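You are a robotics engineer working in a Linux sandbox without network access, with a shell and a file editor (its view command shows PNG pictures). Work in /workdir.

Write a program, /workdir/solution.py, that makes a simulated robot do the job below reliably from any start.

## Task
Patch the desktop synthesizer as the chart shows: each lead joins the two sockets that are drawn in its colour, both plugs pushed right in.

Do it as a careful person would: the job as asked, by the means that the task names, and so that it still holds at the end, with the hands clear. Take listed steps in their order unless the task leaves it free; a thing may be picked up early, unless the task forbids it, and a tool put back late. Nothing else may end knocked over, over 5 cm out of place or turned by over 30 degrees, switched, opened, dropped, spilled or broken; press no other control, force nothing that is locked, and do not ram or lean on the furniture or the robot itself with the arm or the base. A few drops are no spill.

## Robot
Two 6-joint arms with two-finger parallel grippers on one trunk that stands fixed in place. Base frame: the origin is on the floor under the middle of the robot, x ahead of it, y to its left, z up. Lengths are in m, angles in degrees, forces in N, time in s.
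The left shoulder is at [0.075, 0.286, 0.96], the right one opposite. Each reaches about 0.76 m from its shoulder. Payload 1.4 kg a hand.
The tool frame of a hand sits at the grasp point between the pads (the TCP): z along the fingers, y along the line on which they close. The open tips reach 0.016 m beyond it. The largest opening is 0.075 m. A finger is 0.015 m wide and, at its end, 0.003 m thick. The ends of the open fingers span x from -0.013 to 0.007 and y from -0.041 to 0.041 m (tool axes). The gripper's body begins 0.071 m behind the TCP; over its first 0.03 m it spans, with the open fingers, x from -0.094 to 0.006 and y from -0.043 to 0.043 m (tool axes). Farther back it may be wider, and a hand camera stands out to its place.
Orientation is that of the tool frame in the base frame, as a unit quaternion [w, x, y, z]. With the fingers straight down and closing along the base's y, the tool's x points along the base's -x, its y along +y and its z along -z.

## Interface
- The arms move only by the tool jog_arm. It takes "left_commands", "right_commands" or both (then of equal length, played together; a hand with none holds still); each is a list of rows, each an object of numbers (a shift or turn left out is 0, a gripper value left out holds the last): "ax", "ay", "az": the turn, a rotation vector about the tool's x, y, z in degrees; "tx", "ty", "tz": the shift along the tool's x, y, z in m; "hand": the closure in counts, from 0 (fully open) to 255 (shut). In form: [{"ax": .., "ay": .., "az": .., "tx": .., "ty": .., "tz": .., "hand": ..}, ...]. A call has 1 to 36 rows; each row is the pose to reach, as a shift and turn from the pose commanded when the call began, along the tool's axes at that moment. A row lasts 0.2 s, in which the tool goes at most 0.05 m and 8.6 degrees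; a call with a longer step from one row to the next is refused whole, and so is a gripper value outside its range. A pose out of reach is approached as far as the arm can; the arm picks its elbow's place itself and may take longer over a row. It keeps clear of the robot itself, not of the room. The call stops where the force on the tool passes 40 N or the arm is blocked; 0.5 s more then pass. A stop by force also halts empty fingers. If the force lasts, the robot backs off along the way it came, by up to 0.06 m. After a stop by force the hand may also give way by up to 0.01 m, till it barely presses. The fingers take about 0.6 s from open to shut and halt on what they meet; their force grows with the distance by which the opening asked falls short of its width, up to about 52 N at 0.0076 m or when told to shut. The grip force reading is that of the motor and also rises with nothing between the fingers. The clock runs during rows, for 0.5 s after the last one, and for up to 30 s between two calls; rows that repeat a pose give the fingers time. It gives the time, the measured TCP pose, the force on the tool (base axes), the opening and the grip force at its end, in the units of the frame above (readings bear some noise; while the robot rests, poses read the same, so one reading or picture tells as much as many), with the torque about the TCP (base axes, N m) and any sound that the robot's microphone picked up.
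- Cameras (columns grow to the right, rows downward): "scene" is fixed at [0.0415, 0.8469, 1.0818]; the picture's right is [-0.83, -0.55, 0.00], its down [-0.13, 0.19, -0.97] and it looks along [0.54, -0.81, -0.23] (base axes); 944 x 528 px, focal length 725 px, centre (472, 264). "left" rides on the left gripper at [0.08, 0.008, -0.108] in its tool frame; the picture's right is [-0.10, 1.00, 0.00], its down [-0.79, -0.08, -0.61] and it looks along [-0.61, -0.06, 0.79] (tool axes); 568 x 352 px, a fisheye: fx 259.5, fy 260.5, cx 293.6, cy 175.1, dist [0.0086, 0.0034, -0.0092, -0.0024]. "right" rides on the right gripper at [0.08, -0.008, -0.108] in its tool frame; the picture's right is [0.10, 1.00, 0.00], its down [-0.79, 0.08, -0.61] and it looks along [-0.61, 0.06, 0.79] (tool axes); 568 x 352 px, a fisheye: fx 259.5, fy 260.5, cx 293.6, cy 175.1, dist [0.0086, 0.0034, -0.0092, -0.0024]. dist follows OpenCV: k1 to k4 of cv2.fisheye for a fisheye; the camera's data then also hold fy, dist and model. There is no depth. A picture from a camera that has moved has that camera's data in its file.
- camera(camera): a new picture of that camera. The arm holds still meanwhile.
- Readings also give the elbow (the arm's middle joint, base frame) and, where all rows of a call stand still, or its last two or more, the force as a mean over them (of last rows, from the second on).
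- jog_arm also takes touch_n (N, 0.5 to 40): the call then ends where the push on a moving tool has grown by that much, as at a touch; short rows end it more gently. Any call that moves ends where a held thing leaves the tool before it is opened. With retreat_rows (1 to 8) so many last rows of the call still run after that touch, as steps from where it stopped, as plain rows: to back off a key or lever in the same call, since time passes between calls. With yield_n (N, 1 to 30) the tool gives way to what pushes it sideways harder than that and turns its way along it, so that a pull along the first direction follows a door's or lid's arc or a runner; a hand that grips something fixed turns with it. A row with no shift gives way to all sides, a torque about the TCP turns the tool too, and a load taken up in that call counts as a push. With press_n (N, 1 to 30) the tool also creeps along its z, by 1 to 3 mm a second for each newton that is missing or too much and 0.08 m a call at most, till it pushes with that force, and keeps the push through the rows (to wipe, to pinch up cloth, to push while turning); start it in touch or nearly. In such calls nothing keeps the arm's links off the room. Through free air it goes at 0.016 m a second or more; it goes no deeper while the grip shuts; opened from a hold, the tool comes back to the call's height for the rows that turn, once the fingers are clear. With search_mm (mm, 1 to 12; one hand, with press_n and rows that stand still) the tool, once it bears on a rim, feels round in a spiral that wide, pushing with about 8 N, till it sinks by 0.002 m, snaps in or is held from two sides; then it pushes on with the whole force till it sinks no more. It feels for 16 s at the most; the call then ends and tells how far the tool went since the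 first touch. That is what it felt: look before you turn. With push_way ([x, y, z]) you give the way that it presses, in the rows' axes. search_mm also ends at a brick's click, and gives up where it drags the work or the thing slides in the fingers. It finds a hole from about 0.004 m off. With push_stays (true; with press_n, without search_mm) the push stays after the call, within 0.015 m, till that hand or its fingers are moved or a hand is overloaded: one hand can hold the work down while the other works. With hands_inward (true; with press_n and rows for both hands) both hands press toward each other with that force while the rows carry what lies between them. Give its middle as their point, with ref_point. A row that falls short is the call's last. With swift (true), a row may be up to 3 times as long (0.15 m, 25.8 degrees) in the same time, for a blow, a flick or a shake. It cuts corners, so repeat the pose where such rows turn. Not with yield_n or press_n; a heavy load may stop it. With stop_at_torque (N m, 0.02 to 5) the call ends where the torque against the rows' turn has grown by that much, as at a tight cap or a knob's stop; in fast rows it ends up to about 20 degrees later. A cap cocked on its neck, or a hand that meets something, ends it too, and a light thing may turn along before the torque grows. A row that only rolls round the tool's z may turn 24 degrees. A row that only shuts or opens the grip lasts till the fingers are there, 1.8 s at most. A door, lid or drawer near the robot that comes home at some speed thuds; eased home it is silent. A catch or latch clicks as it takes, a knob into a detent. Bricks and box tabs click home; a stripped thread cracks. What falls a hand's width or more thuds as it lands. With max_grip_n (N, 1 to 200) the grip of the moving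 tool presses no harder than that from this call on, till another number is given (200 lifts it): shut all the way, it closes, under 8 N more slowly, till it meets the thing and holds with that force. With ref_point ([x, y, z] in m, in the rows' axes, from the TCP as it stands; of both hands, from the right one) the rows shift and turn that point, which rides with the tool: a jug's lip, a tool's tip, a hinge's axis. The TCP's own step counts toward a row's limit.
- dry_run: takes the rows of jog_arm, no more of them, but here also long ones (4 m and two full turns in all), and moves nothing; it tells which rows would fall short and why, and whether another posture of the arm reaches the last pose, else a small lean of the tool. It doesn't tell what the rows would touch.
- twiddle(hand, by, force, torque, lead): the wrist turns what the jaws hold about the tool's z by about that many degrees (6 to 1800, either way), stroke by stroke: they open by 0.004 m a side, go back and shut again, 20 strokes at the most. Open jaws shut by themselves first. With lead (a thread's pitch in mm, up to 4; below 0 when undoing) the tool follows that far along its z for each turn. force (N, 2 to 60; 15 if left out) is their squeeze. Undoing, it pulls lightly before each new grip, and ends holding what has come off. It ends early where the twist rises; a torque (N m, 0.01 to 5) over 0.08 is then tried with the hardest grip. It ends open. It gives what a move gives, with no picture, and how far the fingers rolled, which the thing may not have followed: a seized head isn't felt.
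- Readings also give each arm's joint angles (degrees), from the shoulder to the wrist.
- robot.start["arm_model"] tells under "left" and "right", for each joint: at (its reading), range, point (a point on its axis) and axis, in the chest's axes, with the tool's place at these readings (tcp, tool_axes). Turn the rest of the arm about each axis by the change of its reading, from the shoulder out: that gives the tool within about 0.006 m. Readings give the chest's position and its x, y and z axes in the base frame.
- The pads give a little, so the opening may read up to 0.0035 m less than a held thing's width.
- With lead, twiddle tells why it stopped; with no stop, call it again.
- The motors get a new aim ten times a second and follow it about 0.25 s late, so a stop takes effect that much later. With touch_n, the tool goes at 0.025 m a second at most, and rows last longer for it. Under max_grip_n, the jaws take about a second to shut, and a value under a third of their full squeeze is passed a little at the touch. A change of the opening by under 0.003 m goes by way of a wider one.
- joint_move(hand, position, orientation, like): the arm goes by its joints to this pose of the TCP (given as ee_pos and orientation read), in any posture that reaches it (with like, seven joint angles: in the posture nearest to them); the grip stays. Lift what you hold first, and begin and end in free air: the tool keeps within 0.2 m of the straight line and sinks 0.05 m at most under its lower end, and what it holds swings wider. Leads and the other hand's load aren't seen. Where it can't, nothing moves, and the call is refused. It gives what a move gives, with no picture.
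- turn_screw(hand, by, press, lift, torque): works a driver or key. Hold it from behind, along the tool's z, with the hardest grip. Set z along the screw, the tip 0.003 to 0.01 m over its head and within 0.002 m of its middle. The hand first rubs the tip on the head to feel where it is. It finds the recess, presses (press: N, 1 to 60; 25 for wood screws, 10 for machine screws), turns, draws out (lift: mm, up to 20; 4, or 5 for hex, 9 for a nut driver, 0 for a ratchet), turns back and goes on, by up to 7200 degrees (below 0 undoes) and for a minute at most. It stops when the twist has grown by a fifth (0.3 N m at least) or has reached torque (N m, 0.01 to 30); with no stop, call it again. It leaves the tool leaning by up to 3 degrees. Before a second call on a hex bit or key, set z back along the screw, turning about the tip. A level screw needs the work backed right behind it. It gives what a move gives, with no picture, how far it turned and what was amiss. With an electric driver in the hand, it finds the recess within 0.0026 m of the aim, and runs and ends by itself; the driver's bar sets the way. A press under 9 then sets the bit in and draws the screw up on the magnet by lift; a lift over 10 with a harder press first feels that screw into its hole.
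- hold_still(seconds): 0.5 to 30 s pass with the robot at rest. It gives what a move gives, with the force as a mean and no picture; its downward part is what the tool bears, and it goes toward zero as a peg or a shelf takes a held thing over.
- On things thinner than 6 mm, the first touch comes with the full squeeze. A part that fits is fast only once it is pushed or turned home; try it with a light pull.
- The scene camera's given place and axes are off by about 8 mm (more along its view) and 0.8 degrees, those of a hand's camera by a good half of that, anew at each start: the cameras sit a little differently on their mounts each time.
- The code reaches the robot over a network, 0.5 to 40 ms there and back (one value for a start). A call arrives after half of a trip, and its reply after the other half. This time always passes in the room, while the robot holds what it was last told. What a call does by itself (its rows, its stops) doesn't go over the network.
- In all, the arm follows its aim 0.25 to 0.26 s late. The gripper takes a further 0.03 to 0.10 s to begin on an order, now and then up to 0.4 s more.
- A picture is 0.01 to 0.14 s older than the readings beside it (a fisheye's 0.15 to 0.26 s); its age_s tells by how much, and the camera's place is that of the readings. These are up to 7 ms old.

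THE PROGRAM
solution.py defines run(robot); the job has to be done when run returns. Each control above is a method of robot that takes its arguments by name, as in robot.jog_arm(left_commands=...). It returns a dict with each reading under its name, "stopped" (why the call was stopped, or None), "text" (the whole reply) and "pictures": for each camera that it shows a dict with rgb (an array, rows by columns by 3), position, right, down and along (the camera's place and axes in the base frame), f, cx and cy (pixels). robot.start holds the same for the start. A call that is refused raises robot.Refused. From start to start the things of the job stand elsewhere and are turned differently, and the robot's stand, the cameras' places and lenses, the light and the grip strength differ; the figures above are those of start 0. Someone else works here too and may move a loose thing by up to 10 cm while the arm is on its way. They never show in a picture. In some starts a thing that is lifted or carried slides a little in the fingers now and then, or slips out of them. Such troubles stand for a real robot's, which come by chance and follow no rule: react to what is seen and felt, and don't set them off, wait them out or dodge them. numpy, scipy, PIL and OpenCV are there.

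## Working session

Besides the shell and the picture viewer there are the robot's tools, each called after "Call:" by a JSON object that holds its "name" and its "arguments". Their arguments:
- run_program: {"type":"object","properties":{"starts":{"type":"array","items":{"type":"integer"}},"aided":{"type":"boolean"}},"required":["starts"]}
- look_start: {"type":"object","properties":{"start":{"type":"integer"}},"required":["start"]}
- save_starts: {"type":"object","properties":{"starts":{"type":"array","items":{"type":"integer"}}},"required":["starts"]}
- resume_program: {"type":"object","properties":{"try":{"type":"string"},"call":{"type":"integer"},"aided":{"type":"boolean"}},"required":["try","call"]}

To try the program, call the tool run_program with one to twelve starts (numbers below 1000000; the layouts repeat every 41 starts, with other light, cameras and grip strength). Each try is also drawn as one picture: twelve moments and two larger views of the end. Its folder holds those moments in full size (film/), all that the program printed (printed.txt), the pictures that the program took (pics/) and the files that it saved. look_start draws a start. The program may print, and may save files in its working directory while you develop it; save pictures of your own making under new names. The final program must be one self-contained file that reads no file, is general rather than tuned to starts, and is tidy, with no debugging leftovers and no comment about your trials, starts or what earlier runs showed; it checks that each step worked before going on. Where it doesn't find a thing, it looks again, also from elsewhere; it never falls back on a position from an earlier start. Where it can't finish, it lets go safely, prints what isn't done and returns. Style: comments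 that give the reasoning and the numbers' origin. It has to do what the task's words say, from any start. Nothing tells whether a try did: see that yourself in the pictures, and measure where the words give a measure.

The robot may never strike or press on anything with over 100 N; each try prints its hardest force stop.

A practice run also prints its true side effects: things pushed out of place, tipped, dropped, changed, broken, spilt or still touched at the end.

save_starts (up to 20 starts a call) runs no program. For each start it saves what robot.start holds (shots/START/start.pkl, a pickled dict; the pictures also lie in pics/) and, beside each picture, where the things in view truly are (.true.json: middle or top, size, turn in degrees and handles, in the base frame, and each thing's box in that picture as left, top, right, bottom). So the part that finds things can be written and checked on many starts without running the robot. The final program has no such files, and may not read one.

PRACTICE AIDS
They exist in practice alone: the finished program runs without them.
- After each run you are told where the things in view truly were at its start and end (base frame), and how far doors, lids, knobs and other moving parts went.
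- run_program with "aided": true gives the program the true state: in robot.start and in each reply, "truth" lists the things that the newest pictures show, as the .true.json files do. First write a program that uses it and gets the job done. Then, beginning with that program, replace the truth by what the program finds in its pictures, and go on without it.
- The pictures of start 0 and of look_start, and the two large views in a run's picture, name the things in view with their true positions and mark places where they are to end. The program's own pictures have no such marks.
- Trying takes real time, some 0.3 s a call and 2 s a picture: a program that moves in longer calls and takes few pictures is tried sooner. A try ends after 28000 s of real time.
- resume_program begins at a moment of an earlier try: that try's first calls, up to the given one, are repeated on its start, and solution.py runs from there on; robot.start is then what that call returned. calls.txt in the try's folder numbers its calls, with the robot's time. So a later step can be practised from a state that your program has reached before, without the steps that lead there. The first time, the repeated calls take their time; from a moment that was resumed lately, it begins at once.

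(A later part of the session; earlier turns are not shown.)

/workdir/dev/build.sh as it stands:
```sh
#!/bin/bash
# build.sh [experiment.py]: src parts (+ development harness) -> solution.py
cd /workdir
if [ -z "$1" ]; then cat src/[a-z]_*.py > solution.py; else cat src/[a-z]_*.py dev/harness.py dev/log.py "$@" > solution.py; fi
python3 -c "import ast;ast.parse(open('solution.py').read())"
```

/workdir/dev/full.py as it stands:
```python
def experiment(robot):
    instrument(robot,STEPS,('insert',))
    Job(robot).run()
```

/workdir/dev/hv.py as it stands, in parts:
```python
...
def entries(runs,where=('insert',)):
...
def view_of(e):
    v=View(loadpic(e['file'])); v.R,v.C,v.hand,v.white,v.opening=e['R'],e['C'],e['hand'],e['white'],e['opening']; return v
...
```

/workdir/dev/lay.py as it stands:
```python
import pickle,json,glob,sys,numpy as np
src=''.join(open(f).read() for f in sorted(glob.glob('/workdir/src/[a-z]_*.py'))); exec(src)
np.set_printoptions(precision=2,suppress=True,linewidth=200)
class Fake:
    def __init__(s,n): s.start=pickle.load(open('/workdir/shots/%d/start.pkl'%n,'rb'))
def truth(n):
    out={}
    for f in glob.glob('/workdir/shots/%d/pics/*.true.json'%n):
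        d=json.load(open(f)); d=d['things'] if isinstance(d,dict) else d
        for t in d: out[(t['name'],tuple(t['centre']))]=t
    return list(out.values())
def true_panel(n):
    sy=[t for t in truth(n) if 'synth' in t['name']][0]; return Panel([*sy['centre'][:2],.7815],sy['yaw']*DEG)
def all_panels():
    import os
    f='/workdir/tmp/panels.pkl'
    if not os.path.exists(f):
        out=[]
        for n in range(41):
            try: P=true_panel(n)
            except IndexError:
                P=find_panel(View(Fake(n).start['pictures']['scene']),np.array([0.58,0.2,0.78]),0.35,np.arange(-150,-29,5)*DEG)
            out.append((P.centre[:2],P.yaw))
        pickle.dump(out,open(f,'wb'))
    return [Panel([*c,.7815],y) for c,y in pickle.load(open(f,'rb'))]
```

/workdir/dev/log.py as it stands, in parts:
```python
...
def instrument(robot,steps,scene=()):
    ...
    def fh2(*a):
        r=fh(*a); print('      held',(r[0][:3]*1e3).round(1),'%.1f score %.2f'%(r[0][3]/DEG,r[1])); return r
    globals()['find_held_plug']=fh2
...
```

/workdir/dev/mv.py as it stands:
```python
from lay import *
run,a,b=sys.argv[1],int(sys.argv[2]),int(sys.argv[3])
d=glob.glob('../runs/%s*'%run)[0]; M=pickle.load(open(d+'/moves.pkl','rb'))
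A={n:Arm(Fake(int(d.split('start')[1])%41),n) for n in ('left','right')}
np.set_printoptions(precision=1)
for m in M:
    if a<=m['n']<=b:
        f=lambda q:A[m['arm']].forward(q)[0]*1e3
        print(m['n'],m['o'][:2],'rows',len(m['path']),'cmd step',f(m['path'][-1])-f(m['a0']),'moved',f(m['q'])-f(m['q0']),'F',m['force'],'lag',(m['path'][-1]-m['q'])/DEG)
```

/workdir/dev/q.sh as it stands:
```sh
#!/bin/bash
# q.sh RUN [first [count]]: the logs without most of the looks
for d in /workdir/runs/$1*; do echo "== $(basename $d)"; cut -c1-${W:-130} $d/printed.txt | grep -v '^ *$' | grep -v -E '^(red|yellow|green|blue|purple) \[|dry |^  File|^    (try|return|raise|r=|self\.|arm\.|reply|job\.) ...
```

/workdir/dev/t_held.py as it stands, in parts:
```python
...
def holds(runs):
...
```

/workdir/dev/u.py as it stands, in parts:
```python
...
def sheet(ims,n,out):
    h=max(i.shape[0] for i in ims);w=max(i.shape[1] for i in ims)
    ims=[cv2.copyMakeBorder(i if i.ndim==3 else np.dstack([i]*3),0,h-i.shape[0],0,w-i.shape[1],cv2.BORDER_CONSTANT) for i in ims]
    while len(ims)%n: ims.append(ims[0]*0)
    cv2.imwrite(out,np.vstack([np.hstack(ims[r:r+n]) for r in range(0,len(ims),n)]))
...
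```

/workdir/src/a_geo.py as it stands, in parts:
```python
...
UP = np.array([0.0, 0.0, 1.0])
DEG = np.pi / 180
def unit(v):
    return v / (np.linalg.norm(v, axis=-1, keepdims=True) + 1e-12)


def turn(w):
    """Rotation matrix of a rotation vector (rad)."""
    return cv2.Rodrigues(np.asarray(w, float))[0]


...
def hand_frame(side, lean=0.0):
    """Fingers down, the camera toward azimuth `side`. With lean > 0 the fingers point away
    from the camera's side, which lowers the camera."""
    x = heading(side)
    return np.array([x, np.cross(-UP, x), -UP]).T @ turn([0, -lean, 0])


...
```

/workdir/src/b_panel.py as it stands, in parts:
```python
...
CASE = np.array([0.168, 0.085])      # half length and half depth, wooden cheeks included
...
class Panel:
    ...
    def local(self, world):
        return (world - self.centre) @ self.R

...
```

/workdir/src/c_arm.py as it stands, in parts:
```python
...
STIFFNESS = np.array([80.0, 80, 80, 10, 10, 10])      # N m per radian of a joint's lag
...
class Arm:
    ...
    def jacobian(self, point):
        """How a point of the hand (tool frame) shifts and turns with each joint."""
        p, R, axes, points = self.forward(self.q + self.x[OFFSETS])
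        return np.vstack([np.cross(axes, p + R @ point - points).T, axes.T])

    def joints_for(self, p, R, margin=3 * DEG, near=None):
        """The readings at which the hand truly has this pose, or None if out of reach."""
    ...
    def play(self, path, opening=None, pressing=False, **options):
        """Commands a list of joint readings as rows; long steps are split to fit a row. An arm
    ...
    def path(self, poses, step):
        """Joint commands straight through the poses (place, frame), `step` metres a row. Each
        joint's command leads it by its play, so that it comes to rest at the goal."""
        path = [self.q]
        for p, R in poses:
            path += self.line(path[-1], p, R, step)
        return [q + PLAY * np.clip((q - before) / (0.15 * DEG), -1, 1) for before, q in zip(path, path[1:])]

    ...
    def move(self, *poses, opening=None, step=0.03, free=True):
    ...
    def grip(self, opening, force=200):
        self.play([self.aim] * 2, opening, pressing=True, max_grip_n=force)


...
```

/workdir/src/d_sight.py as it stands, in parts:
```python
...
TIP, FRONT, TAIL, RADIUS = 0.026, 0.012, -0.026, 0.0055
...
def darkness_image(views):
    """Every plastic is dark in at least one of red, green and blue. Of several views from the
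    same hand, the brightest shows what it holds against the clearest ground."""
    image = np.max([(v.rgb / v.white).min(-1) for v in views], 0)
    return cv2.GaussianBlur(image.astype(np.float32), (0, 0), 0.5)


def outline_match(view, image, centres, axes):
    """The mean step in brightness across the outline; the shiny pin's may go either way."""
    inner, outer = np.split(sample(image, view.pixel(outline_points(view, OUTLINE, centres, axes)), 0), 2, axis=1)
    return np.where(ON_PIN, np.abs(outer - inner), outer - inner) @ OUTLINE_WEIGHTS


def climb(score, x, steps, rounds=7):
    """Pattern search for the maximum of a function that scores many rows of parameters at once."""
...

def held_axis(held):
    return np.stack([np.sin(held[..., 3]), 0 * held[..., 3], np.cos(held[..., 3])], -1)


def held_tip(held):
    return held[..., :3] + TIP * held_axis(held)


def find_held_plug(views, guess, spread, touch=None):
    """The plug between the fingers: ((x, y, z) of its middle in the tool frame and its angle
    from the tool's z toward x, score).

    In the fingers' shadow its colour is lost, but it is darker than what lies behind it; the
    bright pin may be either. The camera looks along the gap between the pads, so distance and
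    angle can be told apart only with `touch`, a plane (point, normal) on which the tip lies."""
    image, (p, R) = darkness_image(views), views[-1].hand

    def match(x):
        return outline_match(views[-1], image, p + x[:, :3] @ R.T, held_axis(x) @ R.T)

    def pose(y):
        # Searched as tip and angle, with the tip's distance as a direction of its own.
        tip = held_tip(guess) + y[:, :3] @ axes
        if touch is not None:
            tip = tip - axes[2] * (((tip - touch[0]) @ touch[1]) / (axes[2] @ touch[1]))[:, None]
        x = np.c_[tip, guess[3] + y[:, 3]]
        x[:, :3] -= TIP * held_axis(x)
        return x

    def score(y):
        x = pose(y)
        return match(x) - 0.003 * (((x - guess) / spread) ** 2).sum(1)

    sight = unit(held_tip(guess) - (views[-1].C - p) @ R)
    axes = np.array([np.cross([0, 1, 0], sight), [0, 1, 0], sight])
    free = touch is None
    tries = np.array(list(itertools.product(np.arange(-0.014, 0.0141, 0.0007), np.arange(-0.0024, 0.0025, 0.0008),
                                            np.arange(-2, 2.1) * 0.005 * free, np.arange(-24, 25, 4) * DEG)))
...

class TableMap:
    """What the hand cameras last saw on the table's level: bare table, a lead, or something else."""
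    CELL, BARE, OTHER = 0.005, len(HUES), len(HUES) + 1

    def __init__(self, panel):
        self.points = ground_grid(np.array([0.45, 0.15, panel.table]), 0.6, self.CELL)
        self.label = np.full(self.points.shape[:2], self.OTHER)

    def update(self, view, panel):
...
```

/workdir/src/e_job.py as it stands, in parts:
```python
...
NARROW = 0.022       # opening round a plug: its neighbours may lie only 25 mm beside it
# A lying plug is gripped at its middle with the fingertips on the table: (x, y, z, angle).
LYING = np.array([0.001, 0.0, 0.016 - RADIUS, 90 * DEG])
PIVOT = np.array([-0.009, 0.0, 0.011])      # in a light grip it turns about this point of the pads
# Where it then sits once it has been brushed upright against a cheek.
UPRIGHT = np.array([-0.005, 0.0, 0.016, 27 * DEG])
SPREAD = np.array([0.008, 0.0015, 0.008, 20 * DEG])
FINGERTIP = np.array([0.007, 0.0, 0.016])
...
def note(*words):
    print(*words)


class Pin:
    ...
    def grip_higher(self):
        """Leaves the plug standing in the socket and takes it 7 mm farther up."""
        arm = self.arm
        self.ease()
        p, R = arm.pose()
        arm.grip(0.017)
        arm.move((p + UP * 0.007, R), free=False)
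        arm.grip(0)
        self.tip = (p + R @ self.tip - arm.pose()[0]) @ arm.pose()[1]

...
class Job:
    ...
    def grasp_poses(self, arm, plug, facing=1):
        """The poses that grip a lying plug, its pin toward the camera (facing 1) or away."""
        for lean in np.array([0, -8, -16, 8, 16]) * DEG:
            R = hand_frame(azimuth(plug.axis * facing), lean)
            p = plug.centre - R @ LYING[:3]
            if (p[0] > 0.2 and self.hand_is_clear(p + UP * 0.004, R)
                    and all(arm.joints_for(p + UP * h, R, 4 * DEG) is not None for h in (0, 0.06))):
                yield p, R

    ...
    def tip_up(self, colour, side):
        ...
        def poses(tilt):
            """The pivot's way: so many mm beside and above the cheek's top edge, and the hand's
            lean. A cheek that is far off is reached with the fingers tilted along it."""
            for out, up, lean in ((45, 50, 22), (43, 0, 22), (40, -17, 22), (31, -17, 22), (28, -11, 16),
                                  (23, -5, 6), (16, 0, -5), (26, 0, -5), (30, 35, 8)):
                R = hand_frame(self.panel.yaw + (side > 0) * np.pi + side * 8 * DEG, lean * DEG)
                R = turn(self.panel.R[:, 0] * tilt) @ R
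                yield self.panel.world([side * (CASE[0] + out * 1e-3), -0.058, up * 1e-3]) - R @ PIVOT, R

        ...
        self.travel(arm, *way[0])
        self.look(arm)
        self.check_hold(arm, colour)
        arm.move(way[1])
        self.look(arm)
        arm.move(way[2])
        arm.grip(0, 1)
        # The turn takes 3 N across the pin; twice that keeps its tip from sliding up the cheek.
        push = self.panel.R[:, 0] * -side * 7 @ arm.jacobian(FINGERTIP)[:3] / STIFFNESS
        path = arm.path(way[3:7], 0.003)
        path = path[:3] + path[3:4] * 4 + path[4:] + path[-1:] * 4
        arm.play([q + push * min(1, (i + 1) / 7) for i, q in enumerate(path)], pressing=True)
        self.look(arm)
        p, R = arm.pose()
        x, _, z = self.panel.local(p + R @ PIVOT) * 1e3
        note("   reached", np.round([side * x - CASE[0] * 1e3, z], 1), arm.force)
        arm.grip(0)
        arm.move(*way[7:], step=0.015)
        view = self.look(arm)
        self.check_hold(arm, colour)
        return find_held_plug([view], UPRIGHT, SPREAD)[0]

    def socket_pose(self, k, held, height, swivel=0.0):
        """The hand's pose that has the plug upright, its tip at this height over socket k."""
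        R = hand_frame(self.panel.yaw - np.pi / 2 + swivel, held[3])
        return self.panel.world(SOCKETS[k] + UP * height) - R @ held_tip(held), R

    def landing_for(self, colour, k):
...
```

View /workdir/tmp/a.png

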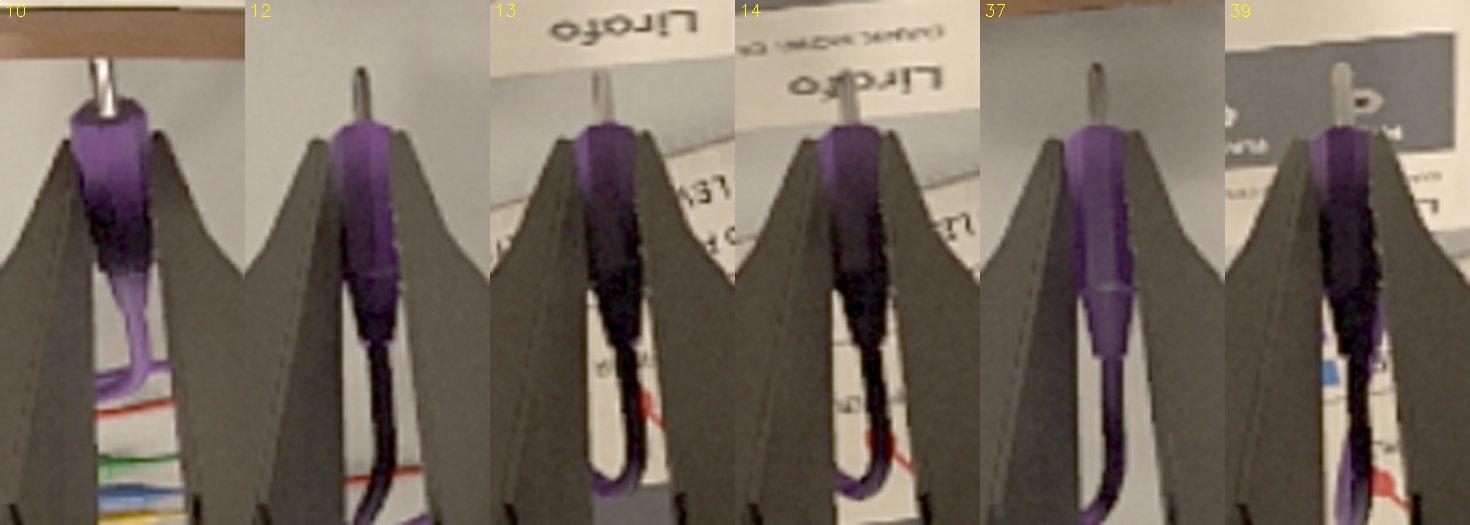

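```bash
cd /workdir/dev; cat > pv.py <<'EOF'
from hv import *
E=entries([sys.argv[1]],None); k=float(sys.argv[2]); n=int(sys.argv[3]); ims=[]
for w in sys.argv[4:]:
    for e in E:
        if e['tag'][0][0]+str(e['tag'][1])==w:
            im=cv2.imread(e['file'])[:300,40:530]; im=(255*(im/255.)**.75).astype(np.uint8); im=cv2.resize(im,None,fx=k,fy=k,interpolation=cv2.INTER_AREA)
            cv2.putText(im,w,(4,16),0,.55,(0,255,255),1); ims.append(im)
sheet(ims,n,'/workdir/tmp/a.png')
EOF
python3 pv.py 037_start2 .9 3 l21 l22 l24 l25 l26 l27; python3 mv.py 037_start2 115 118
```

```text
115 [] rows 2 cmd step [  2.3  -8.4 -17.3] moved [  1.   -4.5 -18.8] F [0.2 0.5 1.4] lag [ 0.3  0.7  0.4 -0.4  0.6  0.1]
116 ['pressing', 'max_grip_n'] rows 2 cmd step [0. 0. 0.] moved [-0.  -1.2 -1.9] F [-1.3  0.5  0.7] lag [-0.   0.4  0.4 -0.3  0.   0.1]
117 ['pressing'] rows 19 cmd step [  4.8 -56.   29.5] moved [  1.1 -18.8   4.4] F [ 4.3  1.9 -1.2] lag [  0.6   0.6  -3.1   6.8 -11.1  -1.3]
```

View /workdir/tmp/a.png

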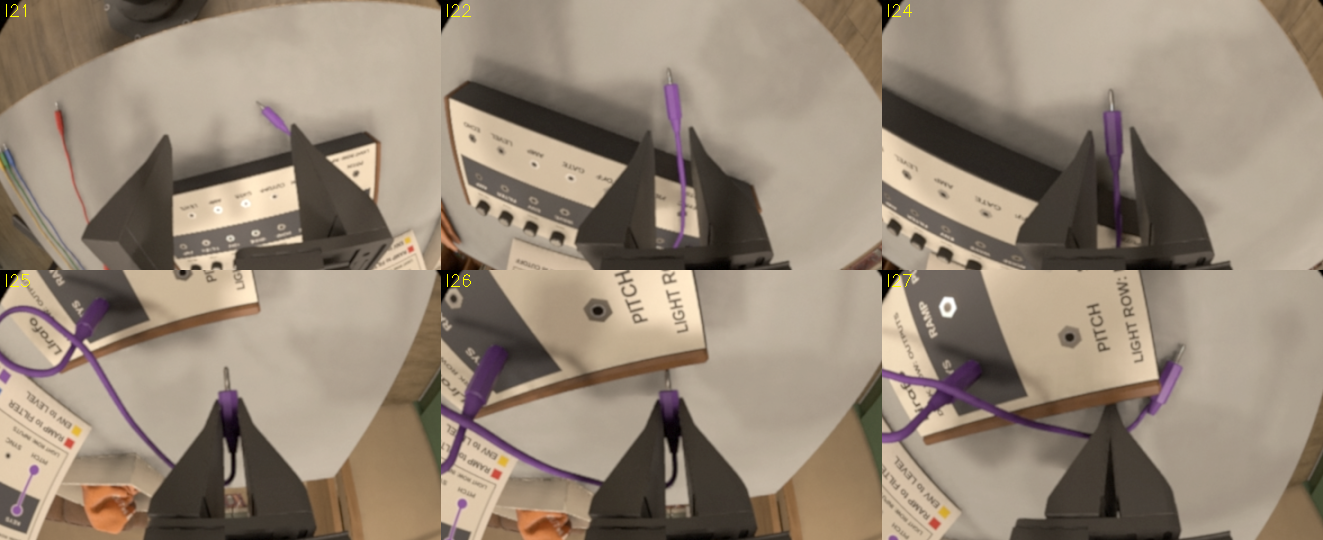

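```bash
cd /workdir; python3 - <<'EOF'
s=open('src/d_sight.py').read()
a=s.index('def held_axis'); b=s.index('class TableMap')
s=s[:a]+'''def held_axis(held):
    """A held plug is (x, y, z) of its middle in the tool frame, its angle from the tool's z
    toward x, and its skew toward y."""
    angle, skew = held[..., 3], held[..., 4]
    return np.stack([np.sin(angle) * np.cos(skew), np.sin(skew), np.cos(angle) * np.cos(skew)], -1)


def held_tip(held):
    return held[..., :3] + TIP * held_axis(held)


def find_held_plug(views, guess, spread):
    """The plug between the fingers, and how well it matches. In their shadow its colour is lost,
    so its outline is used. The camera looks along the gap between the pads: the distance shows
    only in the plug's width and the angle in its length, hence the pull toward the guess."""
    image, (p, R) = darkness_image(views), views[-1].hand
    sight = unit(guess[:3] - (views[-1].C - p) @ R)
    axes = np.array([np.cross([0, 1, 0], sight), [0, 1, 0], sight])

    def pose(x):
        return guess + np.c_[x[:, :3] @ axes, x[:, 3:]]

    def match(held):
        return outline_match(views[-1], image, p + held[:, :3] @ R.T, held_axis(held) @ R.T)

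    def score(x):
        return match(pose(x)) - 0.004 * (((pose(x) - guess) / spread) ** 2).sum(1)

    tries = np.array(list(itertools.product(np.arange(-15, 16) * 0.0007, np.arange(-2, 3) * 0.0005,
                                            np.arange(-2, 3) * 0.005, np.arange(-20, 21, 4) * DEG,
                                            np.arange(-1, 2) * 2.5 * DEG)))
    starts = tries[np.argsort(-score(tries))[:200:25]]
    x, _ = max((climb(score, x, [0.0004, 0.0003, 0.002, 2 * DEG, 1 * DEG], 4) for x in starts), key=lambda r: r[1])
    return pose(x[None])[0], float(match(pose(x[None]))[0])


'''+s[b:]
open('src/d_sight.py','w').write(s)
s=open('src/e_job.py').read()
s=s.replace("LYING = np.array([0.001, 0.0, 0.016 - RADIUS, 90 * DEG])","LYING = np.array([-0.003, 0.0, 0.016 - RADIUS])")
s=s.replace("# A lying plug is gripped at its middle with the fingertips on the table: (x, y, z, angle).","# Where a lying plug's middle is in the tool frame, with the fingertips on the table.")
s=s.replace("R @ LYING[:3]","R @ LYING")
s=s.replace("UPRIGHT = np.array([-0.005, 0.0, 0.016, 27 * DEG])\nSPREAD = np.array([0.008, 0.0015, 0.008, 20 * DEG])","UPRIGHT = np.array([-0.007, 0.0, 0.015, 27 * DEG, 0.0])\nSPREAD = np.array([0.004, 0.001, 0.005, 8 * DEG, 2.5 * DEG])")
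s=s.replace('''        R = hand_frame(self.panel.yaw - np.pi / 2 + swivel, held[3])
''','''        R = hand_frame(self.panel.yaw - np.pi / 2 + swivel, held[3])
        R = turn(np.cross(R @ held_axis(held), -UP)) @ R
''')
s=s.replace('''((45, 50, 22), (43, 0, 22), (40, -17, 22), (31, -17, 22), (28, -11, 16),
                                  (23, -5, 6), (16, 0, -5), (26, 0, -5), (30, 35, 8)):''','''((45, 50, 22), (43, 5, 22), (38, -10, 22), (29, -12, 22), (26, -7, 19),
                                  (22, -3, 12), (18, -1, 2), (15, 0, -8), (26, 0, -8), (30, 35, 8)):''')
a=s.index("        push = self.panel.R[:, 0] * -side * 7"); b=s.index("        arm.grip(0)\n        arm.move(*way[7:]")
s=s[:a]+'''        J = arm.jacobian(FINGERTIP)
        push, lift = self.panel.R[:, 0] * -side @ J[:3] / STIFFNESS, np.linalg.solve(J, np.r_[UP, 0, 0, 0])
        sag = 0.0
        for (p, R), force in zip(way[3:8], (1.5, 4, 5, 6, 6)):
            goal = arm.joints_for(p, R, 0, arm.q) + force * push + sag * lift
            arm.play([*np.linspace(arm.aim, goal, 4)[1:], goal], pressing=True)
            now = arm.pose()
            sag += 0.8 * (p + R @ PIVOT - now[0] - now[1] @ PIVOT)[2]
            x, _, z = self.panel.local(now[0] + now[1] @ PIVOT) * 1e3
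            note("   reached", np.round([side * x - CASE[0] * 1e3, z], 1), round(sag * 1e3), "lean %.0f" % (np.arcsin(-now[1][2, 0]) / DEG))
'''+s[b:]
s=s.replace("arm.move(*way[7:], step=0.015)","arm.move(*way[8:], step=0.015)")
open('src/e_job.py','w').write(s)
s=open('dev/log.py').read()
s=s.replace("'%.1f score %.2f'%(r[0][3]/DEG,r[1])","(r[0][3:]/DEG).round(1),'score %.2f'%r[1]")
open('dev/log.py','w').write(s)
EOF
cd dev; cat > t_held3.py <<'EOF'
from t_held import *
for h,T in holds(sys.argv[1:]):
    T=np.r_[T,0]; t=time.time(); V=[view_of(e) for e in h[:3]]
    r=[find_held_plug(v,UPRIGHT,SPREAD) for v in (V[:1],V[1:3])]
    print(h[0]['run'],h[1]['tag'][1],(T[:3]*1e3).round(1),'%.0f'%(T[3]/DEG),*['| %s %s %.2f'%(((a-T)[:3]*1e3).round(1),((a-T)[3:]/DEG).round(0),s) for a,s in r],'%.1fs'%(time.time()-t))
EOF
python3 t_held3.py 028_start5 030 035 036 037; cd ..; dev/build.sh dev/full.py
```

```text
028_start5 13 [-6.6  0.3 19. ] 31 | [ 1.2 -0.4 -0.2] [-0. -0.] 0.53 | [ 1.2 -0.4 -0.5] [ 0. -0.] 0.63 0.8s
030_start2 14 [-8.3  0.  16.9] 30 | [ 1.6 -0.3 -0.9] [-2. -0.] 0.29 | [ 0.9 -0.3 -0. ] [ 1. -0.] 0.53 0.6s
030_start4 14 [-6.9 -0.2 18.9] 25 | [ 1.7  0.1 -3.3] [-2. -1.] 0.57 | [ 1.3  0.1 -2.9] [-0. -0.] 0.65 0.5s
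035_start2 13 [-7.  -0.  14.2] 23 | [-0.1 -0.3  0.9] [3. 0.] 0.27 | [-0.3 -0.4  1. ] [ 1. -0.] 0.53 0.5s
035_start2 30 [ 0.6 -0.3  3.9] 42 | [0.5 0.1 0.5] [-4. -0.] 0.40 | [ 0.1 -0.1  1. ] [-1. -0.] 0.54 0.5s
035_start4 14 [-2.7  0.1 12.7] 17 | [-0.6 -0.3 -0.3] [1. 0.] 0.45 | [-0.5 -0.1 -0.5] [0. 0.] 0.66 0.5s
035_start4 34 [-7.4 -0.4 10. ] 33 | [ 0.3  0.3 -0.6] [-2. -0.] 0.64 | [ 1.2  0.6 -1.2] [12.  2.] 0.81 0.7s
036_start4 13 [-6.7  0.  15.7] 34 | [ 0.7 -0.1 -1.6] [-2. -0.] 0.62 | [ 0.7 -0.2 -1.5] [-2. -0.] 0.76 0.5s
037_start2 13 [-9.1  0.  15.8] 35 | [ 2.1  0.  -3.2] [-2. -0.] 0.29 | [ 0.6 -0.1 -0.4] [-3. -1.] 0.56 0.6s
037_start4 13 [-8.7 -0.  18.4] 30 | [ 1.2 -0.  -1.2] [-1. -1.] 0.59 | [ 0.9 -0.4 -1.3] [-0. -2.] 0.69 0.6s
037_start4 38 [-10.9   0.1  18.1] 38 | [ 3.9 -0.1 -3.6] [-3.  0.] 0.49 | [ 4.2 -0.  -3.9] [-4.  0.] 0.73 0.6s
037_start4 53 [-12.6  -0.2  13.3] 40 | [ 3.2  0.  -2.7] [-3. -0.] 0.56 | [ 3.2 -0.  -2.7] [-3.  0.] 0.79 0.5s
```

Call:
{"name": "run_program", "arguments": {"starts": [5,2], "aided": true}}

```text
start 5: the program ran to its end; ended at 564 s after 379 calls; force stops 0; side effects: none; picture: runs/038_start5/film.png
truly, at the start (base frame, m): red patch lead middle [0.449, -0.035, 0.743]; red patch plug middle [0.279, -0.086, 0.745], turned -69.0 degrees; red patch plug middle [0.62, 0.016, 0.745], turned 111.0 degrees; blue patch lead middle [0.414, -0.142, 0.743]; blue patch plug middle [0.238, -0.171, 0.745], turned -76.0 degrees; blue patch plug middle [0.589, -0.112, 0.745], turned 103.0 degrees; green patch lead middle [0.445, -0.21, 0.743]; green patch plug middle [0.267, -0.21, 0.745], turned -84.0 degrees; green patch plug middle [0.623, -0.21, 0.745], turned 94.0 degrees; yellow patch lead middle [0.445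, -0.235, 0.743]; yellow patch plug middle [0.267, -0.235, 0.745], turned -84.0 degrees; yellow patch plug middle [0.623, -0.235, 0.745], turned 95.0 degrees; purple patch lead middle [0.445, -0.26, 0.743]; purple patch plug middle [0.267, -0.26, 0.745], turned -84.0 degrees; purple patch plug middle [0.623, -0.26, 0.745], turned 95.0 degrees; desktop synthesizer middle [0.427, 0.277, 0.767], turned -109.0 degrees
truly, at the end (base frame, m): red patch lead middle [0.484, 0.361, 0.839]; red patch plug middle [0.465, 0.362, 0.794], turned -21.0 degrees; red patch plug middle [0.4, 0.346, 0.794], turned -77.0 degrees; blue patch lead middle [0.414, -0.142, 0.743]; blue patch plug middle [0.238, -0.171, 0.745], turned -78.0 degrees; blue patch plug middle [0.59, -0.112, 0.745], turned 102.0 degrees; green patch lead middle [0.379, 0.192, 0.798]; green patch plug middle [0.428, 0.257, 0.794], turned -112.0 degrees; green patch plug middle [0.302, 0.117, 0.749], turned -42.0 degrees; yellow patch lead middle [0.445, -0.235, 0.743]; yellow patch plug middle [0.267, -0.235, 0.745], turned -86.0 degrees; yellow patch plug middle [0.623, -0.235, 0.745], turned 94.0 degrees; purple patch lead middle [0.467, 0.356, 0.807]; purple patch plug middle [0.478, 0.397, 0.794], turned -113.0 degrees; purple patch plug middle [0.4, 0.43, 0.788], turned -23.0 degrees; desktop synthesizer middle [0.427, 0.277, 0.767], turned -109.0 degrees

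start 2: the program ran to its end; ended at 467 s after 293 calls; force stops 0; side effects: pat red b is still touched; picture: runs/038_start2/film.png
truly, at the start (base frame, m): red patch lead middle [0.517, -0.058, 0.743]; red patch plug middle [0.346, -0.006, 0.745], turned -102.0 degrees; red patch plug middle [0.687, -0.109, 0.745], turned 77.0 degrees; blue patch lead middle [0.545, -0.185, 0.743]; blue patch plug middle [0.367, -0.185, 0.745], turned -85.0 degrees; blue patch plug middle [0.723, -0.185, 0.745], turned 94.0 degrees; green patch lead middle [0.545, -0.21, 0.743]; green patch plug middle [0.367, -0.21, 0.745], turned -84.0 degrees; green patch plug middle [0.723, -0.21, 0.745], turned 94.0 degrees; yellow patch lead middle [0.545, -0.235, 0.743]; yellow patch plug middle [0.367, -0.235, 0.745], turned -84.0 degrees; yellow patch plug middle [0.723, -0.235, 0.745], turned 95.0 degrees; purple patch lead middle [0.545, -0.26, 0.743]; purple patch plug middle [0.367, -0.26, 0.745], turned -84.0 degrees; purple patch plug middle [0.723, -0.26, 0.745], turned 95.0 degrees; desktop synthesizer middle [0.558, 0.255, 0.767], turned -86.0 degrees
truly, at the end (base frame, m): red patch lead middle [0.586, 0.339, 0.847]; red patch plug middle [0.56, 0.348, 0.794], turned 1.0 degrees; red patch plug middle [0.527, 0.308, 0.807], turned -82.0 degrees; blue patch lead middle [0.545, -0.185, 0.743]; blue patch plug middle [0.367, -0.185, 0.745], turned -85.0 degrees; blue patch plug middle [0.723, -0.185, 0.745], turned 94.0 degrees; green patch lead middle [0.545, -0.21, 0.743]; green patch plug middle [0.367, -0.21, 0.745], turned -84.0 degrees; green patch plug middle [0.723, -0.21, 0.745], turned 94.0 degrees; yellow patch lead middle [0.545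, -0.235, 0.743]; yellow patch plug middle [0.367, -0.235, 0.745], turned -85.0 degrees; yellow patch plug middle [0.723, -0.235, 0.745], turned 95.0 degrees; purple patch lead middle [0.556, 0.356, 0.813]; purple patch plug middle [0.557, 0.385, 0.794], turned 5.0 degrees; purple patch plug middle [0.501, 0.381, 0.797], turned 52.0 degrees; desktop synthesizer middle [0.558, 0.255, 0.767], turned -86.0 degrees
```

```bash
cd /workdir; dev/q.sh 038 2 70
```

```text
== 038_start2
#22 patch purple
#23  stage right purple [ 0.358 -0.245]/-177 1
#23   pick right purple [ 0.358 -0.245]/-177 1
#36   lay right purple 0.335 [ 0.627 -0.     0.742]
#45  pick left purple [0.42  0.075]/180
#54      l8 - pur [-7.9 -3.4 19.7] tilt 70 lean -0 @pic
#58  tip_up purple 1
   tilt 15
#63      l10 18/18 9/9 h1 pur [-2.7  1.4  8.6] tilt 49 lean 23 @tip
   reached [ 26.8 -13.5] 1 lean 23
   reached [ 19.8 -11.5] 5 lean 20
   reached [14.8 -2.9] 5 lean 13
   reached [13.  -3.8] 7 lean 4
   reached [13.1  1.6] 6 lean -5
#73      l11 18/18 10/10 h2 pur [-5.8  1.1  9.6] tilt 18 lean 9 @tip
      held [-6.1 -0.3 10.1] [22.3  0. ] score 0.30
#73  lay left purple 0.25 [0.372 0.263 0.747]
#77  insert purple 0
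#81      l13 26/27 58/59 h13 pur [-6.5 -0.2  9.5] tilt 7 lean 27 @ins
      held [-6.8 -0.3 11.2] [23.8  0.1] score 0.56
      touch [  0.3 -14.6  -2.3] tip [ 5.4 -0.1 31.8]
      landed [ 0.2 -1.1 -6.9]
      pushed 0 [  0.3  -1.  -13.2] True [ 3.   0.  19.3]
#97  overview left [0.372 0.263 0.747]
#100  pick left purple [0.41  0.268]/-168
#109      l23 - pur [-5.6 -1.4 15.3] tilt 59 lean 0 @pic
#113  tip_up purple -1.0
   tilt 0
#117      l25 15/18 9/11 h2 pur [-0.4 -1.5  2.2] tilt 38 lean 22 @tip
   reached [ 25.5 -13.2] 1 lean 21
   reached [19.  -9.9] 3 lean 18
   reached [15.4 -2.9] 3 lean 12
   reached [13.6 -2.1] 4 lean 2
   reached [13.7  0.6] 4 lean -7
#127      l26 17/18 14/15 h2 pur [-11.5  -0.7  11.6] tilt 32 lean 8 @tip
      held [-11.1  -0.1  11.2] [35.5 -0.3] score 0.45
#127  insert purple 8
#131      l28 22/28 70/70 h10 pur [-12.7  -0.4  11.6] tilt 13 lean 27 @ins
      held [-12.   -0.   12.4] [39.3  0.5] score 0.57
      touch [ 2.3 13.7 -1.1] tip [ 5.8  0.3 29.9]
      landed [-0.2 -0.8 -4.2]
#142      l33 0/17 2/56 h0 OFF pur [-20.8   1.   10.4] tilt 1 lean 38 @ins
      pushed 0 [  1.   -8.  -16.8] False [-1.1  0.4 20.1]
#147 patch red
#148  pick left red [ 0.356 -0.003]/160
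#157      l37 - red [-5.9  4.  20.1] tilt 90 lean -0 @pic
#161  tip_up red 1
   tilt 15
#165      l39 18/18 9/9 h1 red [-3.1  1.8 12. ] tilt 68 lean 23 @tip
   reached [ 29.6 -15.6] 3 lean 23
   reached [ 24.2 -11.3] 6 lean 21
   reached [15.7 -0.7] 5 lean 13
   reached [14.  -0.5] 4 lean 4
   reached [14.1 -0.3] 4 lean -5
#175      l40 18/18 11/11 h2 red [-10.9   1.1  14.5] tilt 29 lean 9 @tip
      held [-9.8 -0.2 13.4] [33.8 -0.4] score 0.39
#175  lay left red 0.25 [0.48  0.556 0.747]
#179  insert red 1
#183      l42 19/29 56/60 h13 red [-10.7  -0.5  15.1] tilt 7 lean 28 @ins
      held [-9.9 -0.2 13.4] [32.6 -0.4] score 0.52
      touch [  0.6 -12.9  -0.6] tip [ 4.7 -0.4 34.2]
      landed [ 0.3 -0.1 -4.4]
#194      l47 4/29 2/60 h0 OFF red [-18.7   1.6  11.9] tilt 1 lean 32 @ins
      pushed 0 [  1.8  -6.5 -19.3] True [-0.4  0.4 18.8]
#199  overview left [0.48  0.556 0.747]
#202  pick left red [0.531 0.512]/154
#211      l52 - red [-1.8  0.7 21.6] tilt 90 lean 8 @pic
#215  tip_up red -1.0
   tilt 0
#220      l54 13/18 10/12 h0 red [-2.2 -0.6 12.6] tilt 77 lean 22 @tip
== 038_start5
#18 patch purple
#19  stage right purple [ 0.272 -0.259]/-178 1
#19   pick right purple [ 0.272 -0.259]/-178 1
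#32   lay right purple 0.335 [ 0.439 -0.066  0.746]
#42  pick left purple [0.27  0.075]/180
#51      l7 - pur [-5.6 -1.6 20.8] tilt 90 lean -0 @pic
#55  tip_up purple 1
   tilt 0
#60      l9 18/18 9/9 h1 pur [-0.6 -0.7 11.1] tilt 69 lean 22 @tip
   reached [ 29.8 -11.2] -1 lean 22
   reached [27.6 -9.8] 2 lean 20
   reached [17.  -3.5] 2 lean 12
   reached [14.7 -0.2] 1 lean 2
   reached [14.9  0.7] 1 lean -7
#70      l10 18/18 12/12 h2 pur [-8.  -1.  15.4] tilt 25 lean 8 @tip
      held [-9.1 -0.3 14.7] [31.5 -1.1] score 0.49
#70  lay left purple 0.25 [0.264 0.48  0.752]
#74  insert purple 0
#78      l12 25/26 58/59 h13 pur [-9.7 -0.8 16.1] tilt 5 lean 28 @ins
      held [-8.2 -0.1 13.1] [30.1 -0.1] score 0.58
      touch [ -1.2 -12.6   0.4] tip [ 4.4 -0.2 36.3]
      landed [-0.1  0.2 -4.7]
      pushed 0 [ -0.1  -0.2 -13.6] True [-1.9 -0.8 18.4]
#96  overview left [0.264 0.48  0.752]
#99  pick left purple [0.307 0.451]/163
#108      l23 - pur [-4.1  2.2 17.7] tilt 70 lean 0 @pic
#112  tip_up purple -1.0
   tilt 0
#116      l25 16/18 9/12 h2 pur [-0.7 -1.9 19.3] tilt 104 lean 22 @tip
   reached [ 30.3 -14.5] 2 lean 22
   reached [28.4 -8.7] 3 lean 20
   reached [27.8 -1.2] 2 lean 14
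   reached [17.5 -1. ] 2 lean 2
   reached [13.9  0.7] 1 lean -7
#126      l26 17/18 13/15 h1 pur [-6.5 -2.5 18.5] tilt 121 lean 8 @tip
      held [-6.9 -0.2 12.9] [34.6  0.2] score 0.11
#126  insert purple 8
#130      l28 25/29 70/72 h10 pur [-6.6  0.4 18.2] tilt 102 lean 27 @ins
      held [-1.2 -1.1 24.7] [ 9.7 -3. ] score 0.21
      touch [  5.6   5.1 -12.7] tip [ 9.5 -1.7 36.6]
      landed [ 1.1 -1.3 -7. ]
      pushed 0 [  2.2  -4.2 -16.4] False [-0.1  1.  17.9]
#148 patch red
#150  pick left red [ 0.281 -0.087]/-162
#159      l38 - red [-0.1  3.2 22.2] tilt 90 lean 0 @pic
#163  tip_up red 1
   tilt 0
#167      l40 18/18 9/9 h0 red [ 1.3 -0.4 10.2] tilt 71 lean 22 @tip
   reached [ 32.1 -11.7] 0 lean 22
   reached [29.5 -9.4] 2 lean 20
   reached [17.1 -4.5] 3 lean 12
   reached [14.4  0.3] 2 lean 2
   reached [14.5  1. ] 1 lean -7
#177      l41 18/18 12/12 h2 red [-8.2 -1.2 15. ] tilt 23 lean 8 @tip
      held [-9.  -0.3 14.8] [29.5 -0.6] score 0.52
#177  lay left red 0.25 [0.337 0.534 0.752]
#181  insert red 1
#185      l43 25/29 58/60 h13 red [-10.3   0.   14.9] tilt 2 lean 28 @ins
      held [-8.3 -0.3 13.8] [29.8 -0.5] score 0.62
      touch [  0.6 -15.8  -0.5] tip [ 5.  -0.5 35.6]
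      landed [ 0.3 -0.4 -4.6]
      pushed 0 [  0.1  -0.6 -13.6] True [-0.6  1.1 18. ]
#201  overview left [0.337 0.534 0.752]
#204  pick left red [0.379 0.514]/162
#213      l53 - red [-6.3  2.2 19.9] tilt 90 lean -0 @pic
#217  tip_up red -1.0
   tilt 0
#221      l55 16/18 9/12 h0 red [-3.6 -2.5 11.4] tilt 68 lean 22 @tip
   reached [ 29.7 -15.3] 3 lean 21
   reached [ 25.3 -10.1] 5 lean 19
```

```bash
cd /workdir; sed -i 's/|hover|/|hover|reached|   tilt|/' dev/q.sh; dev/q.sh 038_start2 50 40; dev/q.sh 038_start5 50 50; cd dev; python3 - <<'EOF'
import cv2,glob
from u import *
ims=[]
for r in ('038_start5','038_start2'):
    f=sorted(glob.glob('/workdir/runs/%s/pics/*scene.png'%r),key=lambda f:int(os.path.basename(f).split('_')[0]))
    ims+=[cv2.imread(x)[130:528,130:830] for x in f[-1:]]
sheet(ims,2,'/workdir/tmp/a.png')
EOF
```

```text
== 038_start2
      held [-9.9 -0.  13.7] [33.4  0.4] score 0.41
#230  insert red 10
#234      l57 30/36 68/71 h11 red [-11.4   0.5  14.3] tilt 9 lean 27 @ins
      held [-9.7 -0.  13.1] [49.7  1. ] score 0.58
#237      l58 17/34 73/77 h0 OFF red [-10.7  -2.2  14.4] tilt 14 lean 50 @ins
#239      l59 18/35 64/72 h0 OFF red [-12.8  -2.2  14.1] tilt 14 lean 49 @ins
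      touch [-1.2 10.8 -2.8] tip [15.1  1.  19.9]
#241      l60 19/35 68/72 h1 OFF red [-11.5  -2.5  13.9] tilt 14 lean 49 @ins
#243      l61 18/35 67/72 h0 OFF red [-12.6  -2.5  14.2] tilt 15 lean 50 @ins
      landed [ 1.1 -1.   0. ]
#245      l62 20/35 69/73 h1 OFF red [-11.   -2.8  14.7] tilt 14 lean 50 @ins
#247      l63 18/35 66/72 h1 OFF red [-12.9  -1.8  13.8] tilt 14 lean 50 @ins
      landed [-0.1  0.1 -0.3]
#249      l64 18/34 68/72 h1 OFF red [-11.6  -1.8  14.4] tilt 14 lean 50 @ins
#251      l65 18/34 67/72 h1 OFF red [-12.8  -1.2  13.8] tilt 14 lean 50 @ins
      landed [ 0.6  2.3 -0.3]
#253      l66 18/35 69/73 h3 OFF red [-11.2  -2.   14.7] tilt 14 lean 50 @ins
#255      l67 17/35 68/72 h1 OFF red [-12.8  -1.4  13.8] tilt 14 lean 50 @ins
      landed [-0.  -3.8 -0.2]
#259      l69 17/35 69/73 h4 OFF red [-10.4  -0.2  14.4] tilt 14 lean 49 @ins
#261      l70 16/35 68/72 h2 OFF red [-12.4   0.6  13.8] tilt 15 lean 50 @ins
      landed [-2.8 -0.   0.1]
#265      l72 16/34 65/71 h3 OFF red [-12.6   1.2  14.1] tilt 14 lean 50 @ins
      landed [0.  4.3 0.1]
#267      l73 16/35 70/74 h3 OFF red [-10.5   0.1  14.2] tilt 14 lean 50 @ins
#269      l74 16/35 68/74 h1 OFF red [-12.    1.5  14. ] tilt 14 lean 50 @ins
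      landed [5.1 1.5 0.6]
#271      l75 15/34 68/73 h4 OFF red [-10.3  -0.   13.7] tilt 14 lean 50 @ins
#273      l76 16/34 67/73 h1 OFF red [-12.4  -0.2  14.2] tilt 15 lean 50 @ins
      landed [-3.4  3.7  0.3]
#275      l77 17/35 69/73 h3 OFF red [-11.   -0.3  14.2] tilt 14 lean 50 @ins
#277      l78 16/35 67/72 h2 OFF red [-12.4   0.3  14. ] tilt 15 lean 50 @ins
      landed [-2.4 -4.3  0.1]
#279      l79 16/35 70/75 h2 OFF red [-10.8  -0.1  14.5] tilt 14 lean 50 @ins
#281      l80 18/35 68/74 h1 OFF red [-12.7  -0.2  14.3] tilt 15 lean 50 @ins
      landed [ 4.2 -4.2  0.1]
#283      l81 17/34 67/72 h3 OFF red [-11.1  -0.6  14.9] tilt 14 lean 49 @ins
#285      l82 19/35 68/73 h2 OFF red [-12.8   0.   14.3] tilt 14 lean 50 @ins
      landed [3.8 3.7 0.1]
#287      l83 17/35 69/73 h4 OFF red [-11.3  -0.   14.1] tilt 14 lean 50 @ins
== 038_start5
#235      l58 35/36 70/71 h11 red [-11.    0.8  13.7] tilt 8 lean 26 @ins
      held [-10.    0.   14.5] [40.3  0.7] score 0.54
      touch [ 2.1 11.9 -0.9] tip [ 7.8  0.4 32.2]
      landed [-0.1 -0.4 -0.3]
      landed [0.3 2.6 0. ]
      landed [-0.4 -4.  -3.6]
   |#253 left hand out of reach, approached as far as the arm can: row 7 (row 7: the arm would meet the robot's body; short by 0.0
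      pushed 0 [-0.3 -4.3 -8.3] False [-0.1 -0.1 17.8]
   |#255 left hand out of reach, approached as far as the arm can: row 13 (row 13: the arm would meet the robot's body; short by 0
      pushed 0 [-0.6 -3.9 -9.7] False [-3.6  0.5 21.5]
   |#257 left hand out of reach, approached as far as the arm can: row 9 (row 9: the arm would meet the robot's body; short by 0.0
#258      l69 17/36 52/62 h1 OFF red [-11.3  -1.   15.8] tilt 13 lean 47 @ins
      pushed 6 [ -2.   -5.1 -10.1] False [-2.2 -3.2 19.4]
      pushed -6 [ 1.8 -3.9 -7.7] False [-6.3 -1.1 22.3]
#266      l71 19/36 67/75 h1 OFF red [ 3.1 -0.2 24. ] tilt 1 lean 52 @ins
      pushed 12 [  0.6  -6.6 -14. ] True [ 1.5 -1.1 12.7]
#271 patch green
#273  stage right green [ 0.271 -0.209]/-178 1
#273   pick right green [ 0.271 -0.209]/-178 1
#286   lay right green 0.335 [ 0.439 -0.066  0.746]
#296  pick left green [0.27  0.075]/180
#306      l75 - gre [-1.8  1.4 23.1] tilt 90 lean -0 @pic
#310  tip_up green 1
#325      l78 18/18 12/12 h2 gre [-8.2 -1.1 15.3] tilt 24 lean 8 @tip
      held [-9.7 -0.3 15.2] [31.8 -0.6] score 0.49
#325  lay left green 0.25 [0.288 0.444 0.752]
#329  insert green 4
#333      l80 30/32 56/62 h13 gre [-9.7  0.4 14.3] tilt 4 lean 27 @ins
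      held [-9.  -0.  14.1] [31.4 -0.1] score 0.58
      touch [ -0.4 -16.2  -0.3] tip [ 4.7 -0.1 35.9]
      landed [-0.2 -0.4 -3.8]
      pushed 0 [ -0.2  -0.5 -13.7] True [ 1.5  0.1 15.8]
#349  overview left [0.288 0.444 0.752]
#352  pick left green [0.32  0.412]/148
#361      l90 - gre [-3.8  2.1 18.8] tilt 61 lean 0 @pic
#365  tip_up green 1.0
#369      l92 17/18 9/9 h0 gre [-1.2 -1.1 14.3] tilt 63 lean 22 @tip
   |#375 stopped in row 4 (left hand): the held thing left the tool; the commanded pose is now the measured one
#379      l93 18/18 12/12 h2 gre [ 3.1 -7.9 79. ] tilt 73 lean 7 @tip
#379 !! tip_up: the left hand does not hold the green plug
#379 !! patch: the left hand does not hold the green plug
patch(colour)
<run_path>.Trouble: the left hand does not hold the green plug
calls 379
```

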